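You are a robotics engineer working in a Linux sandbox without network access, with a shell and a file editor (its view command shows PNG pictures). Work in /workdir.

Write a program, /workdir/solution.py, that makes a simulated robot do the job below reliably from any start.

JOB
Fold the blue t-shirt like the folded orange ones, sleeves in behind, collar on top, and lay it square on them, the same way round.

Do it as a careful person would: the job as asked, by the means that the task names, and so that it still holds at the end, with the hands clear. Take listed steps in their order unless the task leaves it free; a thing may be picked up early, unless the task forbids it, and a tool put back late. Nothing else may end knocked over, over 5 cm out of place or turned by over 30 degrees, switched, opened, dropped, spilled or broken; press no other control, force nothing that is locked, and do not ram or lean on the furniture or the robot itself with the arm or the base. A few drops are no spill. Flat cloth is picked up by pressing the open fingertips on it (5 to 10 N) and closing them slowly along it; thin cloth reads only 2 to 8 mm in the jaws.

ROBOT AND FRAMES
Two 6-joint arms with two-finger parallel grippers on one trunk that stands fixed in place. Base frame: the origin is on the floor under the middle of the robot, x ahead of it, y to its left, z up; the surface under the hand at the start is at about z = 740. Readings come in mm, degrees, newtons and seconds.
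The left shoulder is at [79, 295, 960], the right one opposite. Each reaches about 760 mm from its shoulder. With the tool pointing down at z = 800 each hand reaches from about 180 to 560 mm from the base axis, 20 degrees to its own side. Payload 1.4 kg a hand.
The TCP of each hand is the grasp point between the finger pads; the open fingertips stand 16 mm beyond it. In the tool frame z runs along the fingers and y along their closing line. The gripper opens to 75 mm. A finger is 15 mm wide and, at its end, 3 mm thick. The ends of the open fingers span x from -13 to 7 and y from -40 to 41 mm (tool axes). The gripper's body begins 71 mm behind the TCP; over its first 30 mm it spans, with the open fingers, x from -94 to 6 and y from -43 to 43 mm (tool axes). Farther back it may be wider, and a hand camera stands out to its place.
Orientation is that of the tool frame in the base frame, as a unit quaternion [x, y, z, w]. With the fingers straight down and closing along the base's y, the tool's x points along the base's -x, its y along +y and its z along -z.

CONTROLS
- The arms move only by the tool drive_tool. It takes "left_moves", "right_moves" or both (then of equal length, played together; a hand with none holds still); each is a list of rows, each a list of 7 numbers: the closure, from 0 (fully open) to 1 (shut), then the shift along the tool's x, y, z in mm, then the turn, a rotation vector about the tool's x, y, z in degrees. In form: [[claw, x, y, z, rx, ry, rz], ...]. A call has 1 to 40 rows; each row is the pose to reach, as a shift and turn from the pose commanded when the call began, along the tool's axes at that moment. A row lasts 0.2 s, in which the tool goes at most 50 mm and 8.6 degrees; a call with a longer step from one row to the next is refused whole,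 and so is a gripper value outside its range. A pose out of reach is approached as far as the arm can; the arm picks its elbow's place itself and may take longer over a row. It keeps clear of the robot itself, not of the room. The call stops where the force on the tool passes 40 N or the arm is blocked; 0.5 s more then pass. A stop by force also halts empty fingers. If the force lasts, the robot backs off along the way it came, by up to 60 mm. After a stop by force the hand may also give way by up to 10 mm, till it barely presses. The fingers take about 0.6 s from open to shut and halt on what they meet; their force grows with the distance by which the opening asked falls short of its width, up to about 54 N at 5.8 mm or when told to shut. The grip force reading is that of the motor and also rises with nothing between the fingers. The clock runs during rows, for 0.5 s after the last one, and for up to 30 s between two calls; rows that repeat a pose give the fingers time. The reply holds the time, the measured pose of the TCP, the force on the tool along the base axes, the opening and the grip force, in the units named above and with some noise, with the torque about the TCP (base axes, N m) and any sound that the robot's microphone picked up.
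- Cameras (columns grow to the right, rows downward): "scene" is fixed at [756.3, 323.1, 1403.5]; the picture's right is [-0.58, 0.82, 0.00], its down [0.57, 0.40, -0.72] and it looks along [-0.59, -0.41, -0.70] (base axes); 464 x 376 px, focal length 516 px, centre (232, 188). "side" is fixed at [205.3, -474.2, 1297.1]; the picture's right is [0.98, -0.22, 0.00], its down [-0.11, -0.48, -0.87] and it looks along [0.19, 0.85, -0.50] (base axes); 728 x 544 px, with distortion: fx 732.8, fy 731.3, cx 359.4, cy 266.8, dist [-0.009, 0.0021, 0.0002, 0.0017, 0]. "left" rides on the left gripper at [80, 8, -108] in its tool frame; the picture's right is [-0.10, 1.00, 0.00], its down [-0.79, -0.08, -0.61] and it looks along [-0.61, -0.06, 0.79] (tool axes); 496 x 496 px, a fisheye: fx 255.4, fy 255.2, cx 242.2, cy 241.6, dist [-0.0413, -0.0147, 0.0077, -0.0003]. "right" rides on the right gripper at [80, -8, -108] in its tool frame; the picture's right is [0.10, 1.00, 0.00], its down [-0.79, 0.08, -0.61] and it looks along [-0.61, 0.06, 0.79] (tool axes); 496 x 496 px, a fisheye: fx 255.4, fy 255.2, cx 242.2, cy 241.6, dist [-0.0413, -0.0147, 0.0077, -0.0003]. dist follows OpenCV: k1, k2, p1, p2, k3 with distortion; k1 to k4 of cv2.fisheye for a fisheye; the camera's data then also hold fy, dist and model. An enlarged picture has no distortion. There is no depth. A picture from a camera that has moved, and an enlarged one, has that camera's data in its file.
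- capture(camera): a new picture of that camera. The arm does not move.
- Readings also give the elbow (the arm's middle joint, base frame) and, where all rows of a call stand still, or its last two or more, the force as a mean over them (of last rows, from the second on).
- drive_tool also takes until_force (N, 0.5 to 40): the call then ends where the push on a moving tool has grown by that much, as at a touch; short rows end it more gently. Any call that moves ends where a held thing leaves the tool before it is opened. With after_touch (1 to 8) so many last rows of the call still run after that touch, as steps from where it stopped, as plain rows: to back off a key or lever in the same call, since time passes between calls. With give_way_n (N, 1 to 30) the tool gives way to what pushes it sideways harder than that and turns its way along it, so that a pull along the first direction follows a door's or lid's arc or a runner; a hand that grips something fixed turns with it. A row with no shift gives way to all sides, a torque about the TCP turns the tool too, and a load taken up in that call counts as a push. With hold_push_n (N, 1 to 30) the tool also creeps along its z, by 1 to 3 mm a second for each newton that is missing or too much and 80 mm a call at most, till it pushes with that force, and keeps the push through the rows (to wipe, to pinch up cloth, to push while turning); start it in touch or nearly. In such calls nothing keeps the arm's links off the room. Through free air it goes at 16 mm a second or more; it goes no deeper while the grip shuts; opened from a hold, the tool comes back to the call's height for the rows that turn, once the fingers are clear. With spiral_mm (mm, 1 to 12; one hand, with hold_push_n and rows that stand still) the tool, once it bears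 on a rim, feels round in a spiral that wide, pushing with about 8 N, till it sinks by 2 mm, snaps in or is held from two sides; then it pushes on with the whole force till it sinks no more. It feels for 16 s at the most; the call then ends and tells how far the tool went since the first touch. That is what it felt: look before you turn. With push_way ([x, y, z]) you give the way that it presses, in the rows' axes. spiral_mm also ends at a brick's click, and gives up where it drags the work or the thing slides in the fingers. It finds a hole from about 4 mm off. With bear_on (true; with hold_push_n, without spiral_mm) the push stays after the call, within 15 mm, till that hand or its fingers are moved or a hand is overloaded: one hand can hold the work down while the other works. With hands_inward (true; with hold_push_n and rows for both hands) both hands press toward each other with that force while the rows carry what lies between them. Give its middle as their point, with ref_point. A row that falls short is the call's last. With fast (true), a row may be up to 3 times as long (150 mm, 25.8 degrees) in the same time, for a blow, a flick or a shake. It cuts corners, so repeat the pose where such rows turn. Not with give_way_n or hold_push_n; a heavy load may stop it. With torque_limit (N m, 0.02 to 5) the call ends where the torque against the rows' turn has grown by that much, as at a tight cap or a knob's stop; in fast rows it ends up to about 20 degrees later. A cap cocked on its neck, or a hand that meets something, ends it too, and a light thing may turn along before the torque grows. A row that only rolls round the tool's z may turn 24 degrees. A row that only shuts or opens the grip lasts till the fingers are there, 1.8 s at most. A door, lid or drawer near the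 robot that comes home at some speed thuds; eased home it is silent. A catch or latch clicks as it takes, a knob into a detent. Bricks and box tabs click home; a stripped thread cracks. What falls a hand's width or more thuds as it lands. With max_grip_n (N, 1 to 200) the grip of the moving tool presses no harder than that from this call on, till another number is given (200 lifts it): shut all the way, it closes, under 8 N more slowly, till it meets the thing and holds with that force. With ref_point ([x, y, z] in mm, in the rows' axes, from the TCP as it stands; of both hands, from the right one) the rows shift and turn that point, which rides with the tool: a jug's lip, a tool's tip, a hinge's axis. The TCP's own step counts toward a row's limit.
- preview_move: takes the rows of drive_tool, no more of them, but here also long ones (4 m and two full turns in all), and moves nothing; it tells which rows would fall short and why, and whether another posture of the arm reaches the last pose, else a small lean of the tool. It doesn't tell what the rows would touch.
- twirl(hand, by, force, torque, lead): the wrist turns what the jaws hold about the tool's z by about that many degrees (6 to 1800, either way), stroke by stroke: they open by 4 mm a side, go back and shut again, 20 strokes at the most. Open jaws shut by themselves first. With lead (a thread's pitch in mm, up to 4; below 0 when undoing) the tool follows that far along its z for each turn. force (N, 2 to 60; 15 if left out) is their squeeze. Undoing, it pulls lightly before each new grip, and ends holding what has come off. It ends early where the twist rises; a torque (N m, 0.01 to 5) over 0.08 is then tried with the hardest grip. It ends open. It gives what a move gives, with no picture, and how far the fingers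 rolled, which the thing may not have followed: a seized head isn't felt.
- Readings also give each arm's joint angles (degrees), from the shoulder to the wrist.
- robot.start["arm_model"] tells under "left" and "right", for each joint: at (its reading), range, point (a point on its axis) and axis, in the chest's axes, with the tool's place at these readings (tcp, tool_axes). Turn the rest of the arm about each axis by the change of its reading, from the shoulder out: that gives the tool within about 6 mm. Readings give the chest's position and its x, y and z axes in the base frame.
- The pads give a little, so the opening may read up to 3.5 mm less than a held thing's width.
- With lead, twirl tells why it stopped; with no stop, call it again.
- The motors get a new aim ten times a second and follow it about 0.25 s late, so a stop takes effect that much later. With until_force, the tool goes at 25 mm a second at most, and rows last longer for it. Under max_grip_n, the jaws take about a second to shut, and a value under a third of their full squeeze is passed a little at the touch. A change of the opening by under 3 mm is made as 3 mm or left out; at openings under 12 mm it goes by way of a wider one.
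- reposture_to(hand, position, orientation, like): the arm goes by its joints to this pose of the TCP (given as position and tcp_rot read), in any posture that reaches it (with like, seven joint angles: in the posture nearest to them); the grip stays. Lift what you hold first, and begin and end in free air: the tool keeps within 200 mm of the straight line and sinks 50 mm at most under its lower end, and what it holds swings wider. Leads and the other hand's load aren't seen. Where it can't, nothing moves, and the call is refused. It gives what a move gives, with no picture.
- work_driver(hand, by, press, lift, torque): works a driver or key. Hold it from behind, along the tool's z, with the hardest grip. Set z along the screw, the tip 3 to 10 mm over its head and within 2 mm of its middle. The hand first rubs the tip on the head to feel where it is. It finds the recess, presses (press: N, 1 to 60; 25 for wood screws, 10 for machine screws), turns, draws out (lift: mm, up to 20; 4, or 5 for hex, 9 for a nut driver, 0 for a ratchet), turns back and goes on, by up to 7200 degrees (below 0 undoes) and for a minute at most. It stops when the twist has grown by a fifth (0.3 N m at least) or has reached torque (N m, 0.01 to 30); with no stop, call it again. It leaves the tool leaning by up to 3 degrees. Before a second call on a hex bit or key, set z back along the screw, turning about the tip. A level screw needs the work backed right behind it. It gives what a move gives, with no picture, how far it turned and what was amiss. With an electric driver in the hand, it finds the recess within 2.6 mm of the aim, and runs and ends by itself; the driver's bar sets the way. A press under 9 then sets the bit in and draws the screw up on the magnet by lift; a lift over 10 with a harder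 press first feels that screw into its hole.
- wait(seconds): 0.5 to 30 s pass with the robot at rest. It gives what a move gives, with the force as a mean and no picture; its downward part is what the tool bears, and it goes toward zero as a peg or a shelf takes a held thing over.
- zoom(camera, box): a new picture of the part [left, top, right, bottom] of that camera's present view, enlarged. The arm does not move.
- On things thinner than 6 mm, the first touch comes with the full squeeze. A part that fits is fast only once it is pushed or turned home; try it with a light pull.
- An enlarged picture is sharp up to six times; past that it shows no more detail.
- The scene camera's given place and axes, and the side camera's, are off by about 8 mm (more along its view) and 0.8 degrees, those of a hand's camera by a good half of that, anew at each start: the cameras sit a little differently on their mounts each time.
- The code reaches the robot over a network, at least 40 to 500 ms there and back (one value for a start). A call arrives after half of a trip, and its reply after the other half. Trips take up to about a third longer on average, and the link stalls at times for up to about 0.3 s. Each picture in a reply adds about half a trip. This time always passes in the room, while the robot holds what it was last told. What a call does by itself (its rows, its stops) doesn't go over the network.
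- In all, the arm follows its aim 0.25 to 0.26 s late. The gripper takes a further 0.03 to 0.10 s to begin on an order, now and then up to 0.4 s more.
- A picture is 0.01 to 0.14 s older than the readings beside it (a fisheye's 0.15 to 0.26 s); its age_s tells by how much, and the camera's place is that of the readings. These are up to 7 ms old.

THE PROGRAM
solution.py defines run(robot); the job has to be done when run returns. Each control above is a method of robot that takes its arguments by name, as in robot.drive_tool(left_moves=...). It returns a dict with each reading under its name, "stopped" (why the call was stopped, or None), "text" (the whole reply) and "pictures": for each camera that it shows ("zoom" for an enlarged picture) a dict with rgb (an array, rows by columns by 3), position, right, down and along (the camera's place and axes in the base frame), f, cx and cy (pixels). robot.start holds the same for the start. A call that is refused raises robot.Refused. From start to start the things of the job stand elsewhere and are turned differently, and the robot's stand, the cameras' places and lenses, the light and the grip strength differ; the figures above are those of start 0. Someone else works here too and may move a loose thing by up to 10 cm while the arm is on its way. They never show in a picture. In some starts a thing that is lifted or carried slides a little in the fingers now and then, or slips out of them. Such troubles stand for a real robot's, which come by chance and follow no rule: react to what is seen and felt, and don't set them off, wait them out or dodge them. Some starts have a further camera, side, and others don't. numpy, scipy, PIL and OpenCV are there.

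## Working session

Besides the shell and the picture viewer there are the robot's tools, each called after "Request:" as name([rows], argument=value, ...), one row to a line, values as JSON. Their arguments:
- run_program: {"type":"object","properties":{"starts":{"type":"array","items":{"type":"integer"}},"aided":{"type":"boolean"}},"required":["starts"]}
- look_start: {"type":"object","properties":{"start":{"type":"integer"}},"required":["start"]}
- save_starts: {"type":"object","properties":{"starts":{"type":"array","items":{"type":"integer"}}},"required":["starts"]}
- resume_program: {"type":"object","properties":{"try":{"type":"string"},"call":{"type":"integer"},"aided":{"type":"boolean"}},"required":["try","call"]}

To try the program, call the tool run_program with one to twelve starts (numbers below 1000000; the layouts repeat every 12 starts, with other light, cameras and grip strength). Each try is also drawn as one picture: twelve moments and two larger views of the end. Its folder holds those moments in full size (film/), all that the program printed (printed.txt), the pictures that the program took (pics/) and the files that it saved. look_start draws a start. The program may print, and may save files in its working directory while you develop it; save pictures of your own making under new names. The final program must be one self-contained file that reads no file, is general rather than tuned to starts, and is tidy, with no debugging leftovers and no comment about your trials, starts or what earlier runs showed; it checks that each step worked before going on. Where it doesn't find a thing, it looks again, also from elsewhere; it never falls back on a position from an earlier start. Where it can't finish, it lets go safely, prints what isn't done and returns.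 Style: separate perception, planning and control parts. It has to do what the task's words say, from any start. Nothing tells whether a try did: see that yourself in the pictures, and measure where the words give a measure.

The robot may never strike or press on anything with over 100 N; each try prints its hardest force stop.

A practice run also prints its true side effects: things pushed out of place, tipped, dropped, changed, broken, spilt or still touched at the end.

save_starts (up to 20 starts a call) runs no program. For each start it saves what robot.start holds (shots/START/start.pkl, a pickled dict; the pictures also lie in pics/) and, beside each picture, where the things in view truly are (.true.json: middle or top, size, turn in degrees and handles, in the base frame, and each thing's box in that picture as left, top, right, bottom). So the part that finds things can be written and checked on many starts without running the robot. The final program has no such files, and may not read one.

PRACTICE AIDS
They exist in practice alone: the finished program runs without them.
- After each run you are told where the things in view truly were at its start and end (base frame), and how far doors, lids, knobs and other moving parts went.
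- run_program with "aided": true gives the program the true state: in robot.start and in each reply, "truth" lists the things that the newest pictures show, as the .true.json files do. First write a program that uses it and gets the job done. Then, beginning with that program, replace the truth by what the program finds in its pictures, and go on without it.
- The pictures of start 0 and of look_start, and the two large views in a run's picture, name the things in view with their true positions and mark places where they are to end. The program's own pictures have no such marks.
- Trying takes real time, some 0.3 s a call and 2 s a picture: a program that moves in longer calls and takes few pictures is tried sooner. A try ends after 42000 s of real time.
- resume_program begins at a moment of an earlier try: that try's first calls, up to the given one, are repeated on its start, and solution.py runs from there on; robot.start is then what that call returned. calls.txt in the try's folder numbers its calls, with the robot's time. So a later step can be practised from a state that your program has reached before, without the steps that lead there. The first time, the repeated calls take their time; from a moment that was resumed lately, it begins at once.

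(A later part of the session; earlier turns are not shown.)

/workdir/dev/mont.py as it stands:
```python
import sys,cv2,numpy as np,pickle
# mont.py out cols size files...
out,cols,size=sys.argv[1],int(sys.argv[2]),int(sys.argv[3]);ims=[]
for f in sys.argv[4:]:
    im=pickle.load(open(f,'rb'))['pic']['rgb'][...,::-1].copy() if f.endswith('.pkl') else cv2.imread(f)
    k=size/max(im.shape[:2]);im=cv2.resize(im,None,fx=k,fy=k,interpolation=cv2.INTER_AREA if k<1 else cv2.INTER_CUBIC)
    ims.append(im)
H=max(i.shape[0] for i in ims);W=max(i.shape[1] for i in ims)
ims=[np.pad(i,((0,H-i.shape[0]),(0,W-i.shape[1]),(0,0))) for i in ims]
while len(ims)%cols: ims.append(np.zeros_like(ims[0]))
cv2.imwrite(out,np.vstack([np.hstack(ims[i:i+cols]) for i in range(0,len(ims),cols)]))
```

View /tmp/m.png

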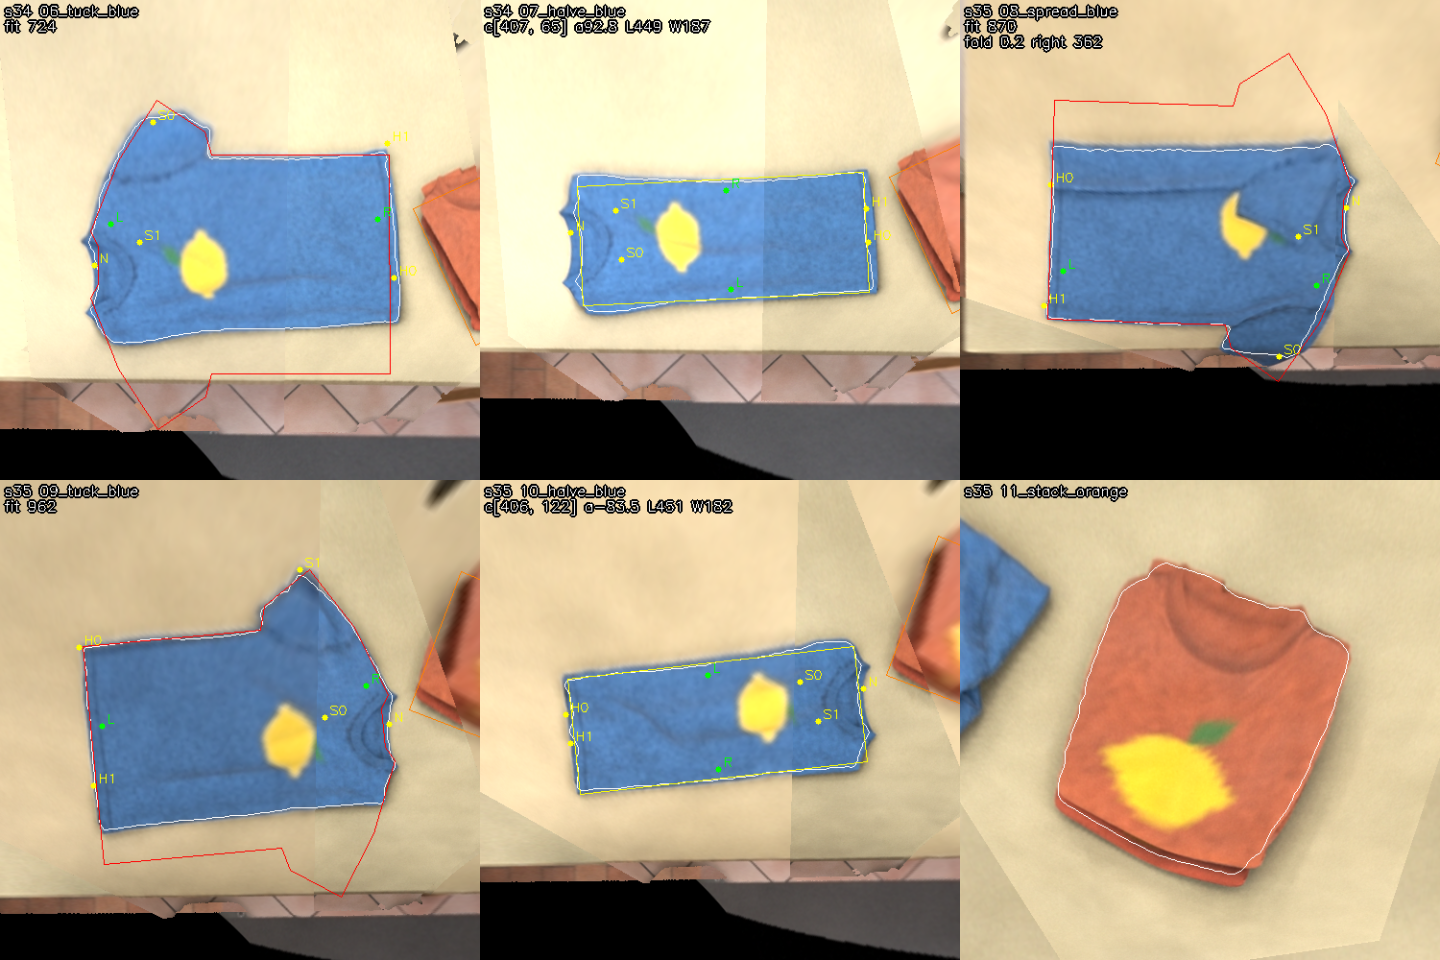

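```bash
cd /workdir && for s in 34 35 25 26 31; do echo == $s; ls runs/018_start$s/state_*tuck* runs/018_start$s/state_*halve* | xargs -n1 basename | tr '\n' ' '; echo; grep -B3 'STEP halve' runs/018_start$s/log.txt | grep -o 'real=[0-9]*/[0-9]*' | head -1; done; grep -A40 'STEP halve' runs/018_start35/log.txt | cut -c1-200 | head -40; cat dev/dry.py | head -80; cat dev/kit.py
```

```text
== 34
state_082_tuck.pkl state_094_tuck.pkl state_104_halve.pkl state_116_halve.pkl 
real=69/1921
== 35
state_127_tuck.pkl state_137_halve.pkl 
real=53/2520
== 25
state_082_tuck.pkl state_094_tuck.pkl state_106_tuck.pkl state_118_tuck.pkl state_144_tuck.pkl state_156_tuck.pkl state_166_halve.pkl 
real=50/3393
== 26
state_102_tuck.pkl state_114_tuck.pkl state_126_tuck.pkl state_138_tuck.pkl state_166_tuck.pkl state_176_halve.pkl state_188_halve.pkl 
real=44/3541
== 31
state_195_tuck.pkl state_205_halve.pkl state_215_halve.pkl 
real=71/4771
>> STEP halve call 137 t 186.1
#139 drive_tool t=188.7 real=2/2666 rows=9 {'fast': True} L [272, 210, 1128] F[1, 0, 1] w39.8 R [248, -186, 1125] F[-1, -1, -2] w39.8 
#140 capture left real=1
#141 capture right real=1
#142 zoom left real=1
#143 zoom right real=1
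>> LOOK 10_halve_blue area 83812 print 7275 cut False centre [407, 118] {'top_z': 766.0, 'lies_open': 0.51}
>> box c[406, 122] a-83.5 L451 W182 ragged 12 -11
>> packet lay [560, 40] -10.0 214 2.0 [80, 100]
#145 drive_tool t=202.1 real=141/2818 rows=36 {'fast': True} L [486, 132, 763] F[0, 0, 1] w4.4 R [331, 105, 762] F[0, -1, 7] w3.6 
>> pinch ('l', [476, 137, -3, 0], 'err', [0, 0, 2], 4.4) ('r', [329, 120, 17, 25], 'err', [-1, -8, 0], 3.6)
#147 drive_tool t=210.9 real=194/3022 rows=39 {'fast': True} L [514, 122, 867] F[10, -4, 1] w40.2 R [473, -50, 871] F[9, 5, 1] w40.3 
>> STEP stack call 147 t 210.9
#149 drive_tool t=213.1 real=1/3024 rows=7 {'fast': True} L [262, 208, 1127] F[-2, 1, -5] w40.2 R [353, -295, 1096] F[2, 0, 0] w40.3 
#150 capture right real=1
#151 zoom right real=1
>> LOOK 11_stack_orange area 42987 print 7031 cut False centre [553, -280] {'top_z': 780.0, 'lies_open': 0.34}
>> pile c[551, -280] a-20.4 L232 W201
#153 drive_tool t=215.3 real=1/3028 rows=4 {'fast': True} L [265, 208, 1126] F[-1, 0, -1] w40.2 R [262, -205, 1120] F[1, 0, 2] w40.3 
#154 capture left real=1
#155 capture right real=1
#156 zoom left real=1
#157 zoom right real=1
>> LOOK 12_stack_blue area 51325 print 5850 cut False centre [654, 27] {'top_z': 780.0, 'lies_open': 0.34}
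>> box c[646, 25] a-9.3 L209 W249 ragged 29 -30
>> tow right [([630, -70], 0, -99), ([621, -99], 45, -100), ([609, -137], 62, -101), ([579, -234], 62, -104), ([566, -262], 62, -105), ([538, -326], 63, -108), ([513, -380], 55, -110)]
#159 drive_tool t=221.8 real=77/3109 rows=19 {'fast': True} L [265, 208, 1126] F[0, 0, -1] w40.2 R [624, -84, 763] F[-2, -2, 8] w3.1 
>> pinch ('r', [630, -70, -9, 35], 'err', [-2, -4, -1], 3.1)
#161 drive_tool t=227.3 real=130/3244 rows=23 {'fast': True} L [266, 208, 1126] F[0, -2, 1] w40.2 R [496, -445, 903] F[16, -4, 2] w40.1 
>> STEP inspect call 161 t 227.3
#163 drive_tool t=229.3 real=1/3245 rows=6 {'fast': True} L [250, 176, 1126] F[0, 0, 0] w40.2 R [350, -295, 1099] F[-1, -1, -1] w40.1 
#164 capture right real=1
#165 zoom right real=1
>> LOOK 13_inspect_blue area 45768 print 4900 cut False centre [540, -231] {'top_z': 811.0, 'lies_open': 0.34}
>> box c[545, -236] a4.4 L158 W284 ragged 34 -24
>> DONE
>> END [{'name': 'blue t-shirt', 'centre': [566.0, -229.0, 775.0], 'corners': [[499.0, -403.0, 785.0], [672.0, -328.0, 783.0], [614.0, -40.0, 750.0], [455.0, -161.0, 756.0]], 'top_z': 811.0, 'own_corn
"""planner dry run: the cloth is a polygon that does what it should"""
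import sys;sys.path.insert(0,'/workdir/dev')
from fake import *
def synth2(P,printed=None):
    S=Survey.__new__(Survey);S.grid=g=Grid(P.mean(0)-450,P.mean(0)+450,CELL);S.cut_off=False
    S._describe(filled(g,P),norm(g.points-printed)<47 if printed is not None else np.zeros(g.shape,bool));return S
def clip(P,side,hem,top):
    P=resample(P,5.);lim=hem+(top-hem)*P[:,1]/447;P[:,0]=side*np.minimum(side*P[:,0],lim);return P
class Dry(Job):
    def __init__(s,st,collar,face):
        s.fake=Fake(st%8);s.fake.verbose=False;C=load_cal(f'013_start{st}')
        if st==8: C.table=replace(C.table.facing(heading(45)),length=1300.);C.table.centre=C.table.point(-(1300-load_cal('013_start8').table.facing(heading(45)).length)/2,0)
        s.calibration=C;s.arms=Arms(s.fake,C);s.space=s.arms.space;s.space.pile=replace(pile_of(C,st),length=234,width=205);s.planner=Planner(s.space);s.laid=None;s.kinds=[];s.shapes=[];s.marks=[]
        s.fake.reply0=s.fake.reply;s.fake.reply=lambda:{**s.fake.reply0(),**{h+'_grip_width':5. if s.closed[h] else 60. for h in HANDS}};s.closed={h:False for h in HANDS}
        d=s.fake.drive_tool
        def drive(**kw):
            for h in HANDS: s.closed[h]=kw[h+'_moves'][-1][0]>.95
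            return d(**kw)
        s.fake.drive_tool=drive
        H=s.planner.home;print(' home',H.span.middle,H.span.angle,H.travel,round(H.cost,1));s.whereabouts=H.span.middle
        s.sp=Spread(H.span.moved(150).middle,H.span.angle+90*collar);s.face=face;s.own=clip(SHIRT,1 if s.sp.across@heading(H.span.angle)<0 else -1,150,150)
        P=s.planner;sp=P.spreading
        def spreading(lie,holds,start):
            r=sp(lie,holds,start);s.last=r;h,poses,lay,col=r;s.marks+=[p[:2] for p in poses.values()]
            print('  ',h.kind,round(h.cost,1),'rank',[id(x) for x in holds].index(id(h)),'lay',lay.span.middle,lay.span.angle,lay.travel,round(lay.cost,1),col,[p[3:5] for p in poses.values()]);return r
        P.spreading=spreading;pl=P.packet_lay
        def packet_lay(*a): s.pl=r=pl(*a);print('   packet',r.span.middle,r.span.angle,r.travel,round(r.cost,1),np.array(r.span.yaws));return r
        P.packet_lay=packet_lay
    def get_bearings(s): pass
    def look_at_pile(s,p): s.go(s.overlook(p))
    def go(s,poses):
        with s.arms.route() as r: r.move(poses,QUICK)
    def look_at_shirt(s,heights=FLAT):
        s.go(s.overlook(s.whereabouts) if heights==STACKED else {h:survey_pose(h,s.whereabouts) for h in HANDS});P=s.sp.on_table(s.own);s.shapes.append(P)
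        return synth2(P,s.sp.on_table(PRINT) if s.face else None)
    def pull_taut(s,span,h): return span.gap+10
    def spread(s,survey=None):
        if survey: print('   REJECTED');raise SystemExit
        r=super().spread();h,poses,lay,col=s.last
        own=s.sp.own(h.spots);side=np.sign(own[0,0]);top='left' if norm(poses['left'][:2]-h.spots[1])<1 else 'right'
        ang=lay.span.angle+90*SIDE[top];back=np.sign(lay.travel)*heading(lay.span.angle);was=np.sign(h.body@heading(Span.held_by(poses).angle))
        if was!=np.sign(lay.travel): s.face=not s.face
        sp=Spread(np.zeros(2),ang);side=-np.sign(sp.across@back)
        s.sp=Spread(lay.span.middle-25*back-sp.on_table((side*abs(own[:,0]).mean(),own[:,1].mean())),ang);s.own=clip(SHIRT,side,*(abs(own[:,0])));s.side=side
        return r
    def tuck(s):
        r=super().tuck();s.own=clip(s.own,-s.side,HEM_FOLD,TOP_FOLD);print('   tucked');return r
    def pinch(s,poses,*a):
        s.marks+=[p[:2] for p in poses.values()];print('      pinch',*[np.round(p[[0,1,3,4]]) for p in poses.values()]);super().pinch(poses,*a)
    def halve(s):
        r=super().halve()
        if r==s.stack:
            s.own=s.own.copy();s.own[:,1]=np.maximum(s.own[:,1],226);sp=Spread(np.zeros(2),s.pl.span.angle);s.sp=Spread(s.pl.span.moved(-GRIP).middle-sp.on_table((0,226)),sp.angle)
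        return r
    def tow(s,t):
        super().tow(t);(a,_,w0),(b,_,w1)=t.stops[0],t.stops[-1];R=rot_z(w1-w0)[:2,:2];s.sp=Spread(b+R@(s.sp.origin-a),s.sp.angle+w1-w0)
        print('   tow',t.hand,a,round(w0),'->',b,round(w1),'pile',round(s.space.pile.angle));s.marks+=[p for p,_,_ in t.stops]
    def set_down(s): print('   SET DOWN');traceback.print_exc(limit=-3);raise SystemExit
def picture(J,name):
    im=np.full((400,500,3),255,np.uint8);T=lambda P:np.stack([250-np.asarray(P)[...,1]/3.6,330-np.asarray(P)[...,0]/3.6],-1).astype(np.int32)
    cv2.polylines(im,[T(J.calibration.table.corners()),T(np.array([[163,437],[163,-437],[-100,-437],[-100,437]]))],True,(0,0,0));cv2.fillPoly(im,[T(J.space.pile.corners())],(80,160,255))
    for k,P in enumerate(J.shapes): cv2.polylines(im,[T(P)],True,[(200,200,200),(255,0,0),(0,160,0),(0,0,255),(200,0,200),(200,160,0),(0,120,200),(0,0,0)][k%8],1)
    for p in J.marks: cv2.circle(im,tuple(T(p).tolist()),2,(0,0,0),-1)
    cv2.putText(im,name,(5,390),0,.6,(0,0,0),1);return im
if __name__=='__main__':
    ims=[]
    for a in sys.argv[2:]:
        st,collar,face=a.split(',');print('LAYOUT',a);t=time.time();J=Dry(int(st),int(collar),int(face))
        try: J.do()
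        except SystemExit: pass
        print('  time',round(time.time()-t),'sim',round(J.fake.t));ims.append(picture(J,a))
    while len(ims)%3: ims.append(ims[0]*0)
    cv2.imwrite(sys.argv[1],np.vstack([np.hstack(ims[i:i+3]) for i in range(0,len(ims),3)]))
"""helpers for trials"""
from dbg import *
from sol import *
import sol
NAMES=['H0','H1','S0','S1']
PILES={k:((v[0],v[1],771),v[2]) for k,v in enumerate([(560,-316,-92),(450,-377,-80),(494,-412,-107),(443,-321,-93),(141,-578,-158),(611,74,-58),(536,-462,-105),(416,-426,-103),(109,-698,-122),(512,-353,-114),(469,-330,-65),(569,-292,-111)])}
def mine(C,p): return rot_z((C.errors['right'][0]-C.errors['left'][0])/2)@np.array(p,float)
def pile_of(C,st):
    c,yaw=PILES[st%12];return Rectangle(mine(C,c)[:2],yaw+90+bearing(mine(C,[1,0,0])),244,215)
def load_cal(run):
    C=pickle.load(open(f'/workdir/runs/{run}/cal.pkl','rb'))
    if int(run[:3])<14: C.mounts={h:(s-[0,0,16],l) for h,(s,l) in C.mounts.items()}
    return C
def resume(robot,cal,aim):
    C=load_cal(cal);A=Arms(robot,C);a=pickle.load(open(f'/workdir/runs/{aim}.pkl','rb'));A.aims=[a[h] for h in HANDS] if isinstance(a,dict) else a
    A.row.widths=np.array([40.,40]);A.space.pile=pile_of(C,start_no());return C,A
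def save(A,tag): pickle.dump(A.aims,open(f'aim_{tag}.pkl','wb'))
def box_for(pic,pts,pad=10):
    px=pic.project(np.c_[pts,np.full(len(pts),750.)]);lo,hi=px.min(0)-pad,px.max(0)+pad;s=min((hi-lo).max(),495);c=np.clip((lo+hi)/2,s/2,496-s/2)
    return [*(c-s/2),*(c+s/2)]
def do(A,r): t=time.time();rows=r.rows();log('  planned',len(r.wish),'points',len(rows),'rows',round(time.time()-t,2));A.play(rows)
def see(A,C,robot,tag,marks=(),move=True,at=(450,50)):
    if move: r=A.route();r.move({h:survey_pose(h,np.array(at)) for h in HANDS},QUICK);r.pause(2);do(A,r)
    P=[A.picture(h) for h in HANDS];S=Survey(P,C.table)
    S=Survey(P+[A.picture(p.hand,box_for(p,S.outline,14)) for p in P],C.table)
    save(A,tag);b=blue(robot.truth);S.own=np.array([mine(C,p)[:2] for p in b['own_corners']+[b['neck']]]);S.fit=fit_spread(S)[0]
    draw(S,f'top_{tag}.png',[(p,n,(0,255,255)) for p,n in zip(S.own,NAMES+['N'])]+[(p,'',(0,255,0)) for p in marks],[S.fit.on_table(SHIRT)],half=330)
    log('LOOK',tag,'call',robot.n,'area',int(S.area),'print',int(S.print_area),'fit',S.fit,Rectangle.around(S.outline),b)
    return S
def edge_point(S,p,d):
    t=np.arange(0,400,1.);o=S.shape.outside(p+t[:,None]*d)>0
    return p+t[np.argmax(o)]*d
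def straight_edge(S,p,d,half=130):
    E=np.array([edge_point(S,p+t*left_of(d),d) for t in np.linspace(-half,half,11)]);c=E.mean(0);v=np.linalg.svd(E-c)[2][0]
    n=left_of(v);return c,n*np.sign(n@d)
def strip_frame(S,up):
    R=Rectangle.around(S.outline);v=R.along if R.length>R.width else left_of(R.along);v=v*np.sign(v@up)
    c1,n1=straight_edge(S,R.centre,left_of(v),110);c2,n2=straight_edge(S,R.centre,-left_of(v),110)
    v=-left_of(unit(n1-n2));c=(c1+c2)/2;t=(S.outline-c)@v;hem=edge_point(S,c,-v)
    log('STRIP width',norm(c1-c2),'length',t.max()-(hem-c)@v)
    return hem,v,t.max()-(hem-c)@v
def grab(A,P,width,slides=None):
    r=A.route();add_pinch(r,P,width,slides);do(A,r)
    log('GRAB',*[(h,p,'err',A.pose(h)-p,A.opening(h)) for h,p in P.items()])
    if min(A.opening(h) for h in P)<1.2: raise Failure('empty')
def holding(A,P):
    r=A.route();r.jaws(P,0.);return r
def synth(P):
    S=Survey.__new__(Survey);S.grid=g=Grid((-100,-900),(1000,800),CELL);S.mask=filled(g,P);S.shape=Shape(g,S.mask);S.print_area=0
    S.outline=resample(P,4.);S.outline=S.outline if polygon_area(S.outline)>0 else S.outline[::-1];S.centre=g.points[S.mask].mean(0);return S
```

```bash
cd /workdir && ls runs/018_start35/top* runs/016*/ | head -60; python3 dev/mont.py /tmp/m.png 2 500 runs/018_start35/top_12*.png runs/018_start34/top_08*.png
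```

```text
runs/018_start35/top_01_start_orange.png
runs/018_start35/top_02_spread_blue.png
runs/018_start35/top_03_spread_blue.png
runs/018_start35/top_04_spread_blue.png
runs/018_start35/top_05_spread_blue.png
runs/018_start35/top_06_spread_blue.png
runs/018_start35/top_07_spread_blue.png
runs/018_start35/top_08_spread_blue.png
runs/018_start35/top_09_tuck_blue.png
runs/018_start35/top_10_halve_blue.png
runs/018_start35/top_11_stack_orange.png
runs/018_start35/top_12_stack_blue.png
runs/018_start35/top_13_inspect_blue.png

runs/016_start3/:
aim_1.pkl
aim_2.pkl
calls.pkl
calls.txt
film
film.png
grip_left.png
grip_right.png
log.txt
mid_scene.png
pics
pile_2_left.png
pile_2_right.png
pile_2_scene.png
printed.txt
shot_003_left_z.pkl
shot_004_right_z.pkl
shot_009_left.pkl
shot_010_right.pkl
shot_011_left_z.pkl
shot_012_right_z.pkl
shot_017_scene_z.pkl
shot_022_left.pkl
shot_023_left_z.pkl
shot_024_right.pkl
shot_025_right_z.pkl
shot_026_scene_z.pkl
solution.py
top_1.png
```

View /tmp/m.png

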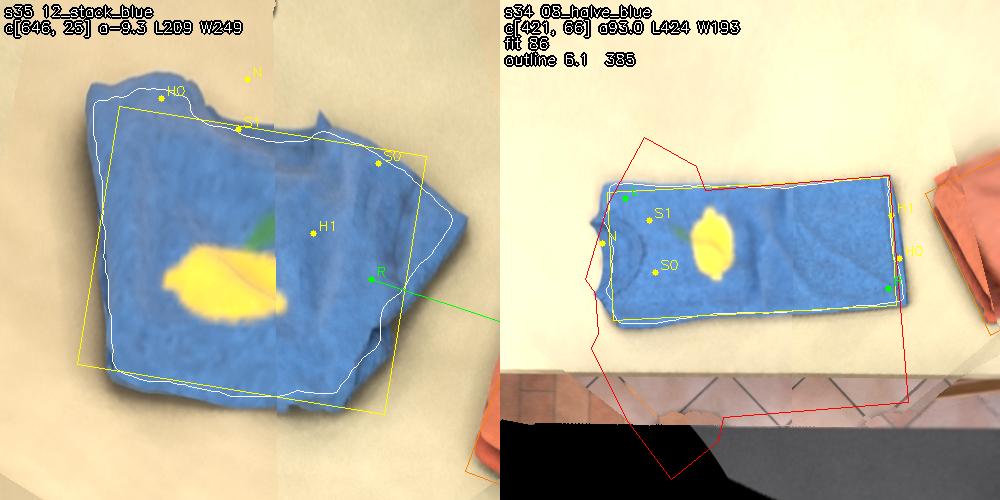

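```bash
cd /workdir && python3 dev/mont.py /tmp/m.png 3 500 runs/016_start3/mid_scene.png runs/016_start3/top_1.png runs/016_start3/pile_2_scene.png; cat /tmp/hm.py | head -50
```

```text
import sys,pickle,time
sys.path.insert(0,'/workdir/dev')
from sol import *
import sol
np.set_printoptions(precision=0,suppress=True,linewidth=200)
d=pickle.load(open('/workdir/runs/018_start34/state_104_halve.pkl','rb'));C=d['calibration'];C.errors={h:np.zeros(12) for h in HANDS}
S=Space(C)
ARC=((0.06,0.3),(0.25,0.68),(0.5,0.82),(0.75,0.64),(0.93,0.27),(1,0))
def settle(hand,place,height,yaw,share):
    slopes=np.arange(0.0,86.0,5.0)
    poses=sloping(hand,at_height(place,height),natural_yaw(hand,place,yaw),slopes,share)
    return poses[np.argmax(np.minimum(S.room(hand,poses)[0].min(-1),9)-slopes/30)]
def hem(c,up,far):
    B=Rectangle(np.array(c,float),up,470,200);u=B.along
    P=[B.point(-235+32,s*82) for s in(1,-1)];P.sort(key=lambda p:p[0]);P={OTHER[far]:P[0],far:P[1]}
    cost,poses=S.together([P[h] for h in HANDS],[up]*2,30,slide=25*u)
    if not poses: return -9,9
    r=Route(S,Row(np.array([poses[h] for h in HANDS]),np.zeros(2),np.zeros(2)))
    for sh,ri in ARC:
        g={}
        for h in HANDS:
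            pl=P[h]+sh*375*u;y0=poses[h][YAW];ideal=y0+wrap(up+90-y0,180)
            y1=ideal+np.clip(wrap(outward(h,P[h]+375*u)-ideal),-20,20)
            g[h]=settle(h,pl,22+ri*187,y0+sh*(y1-y0),1.0 if sh>.2 else .5)
        r.move(g)
    r.jaws(HANDS,30.);r.shift(HANDS,np.r_[40*u,0])
    return r._bend()[0],cost
for up in(-90,-105,-75):
  for far in HANDS:
    print('up',up,'far',far)
    for x in(440,410,380,350):
        print(x,*[ '%5.1f/%3.1f'%hem((x,y),up,far) for y in range(120,-121,-40)])
```

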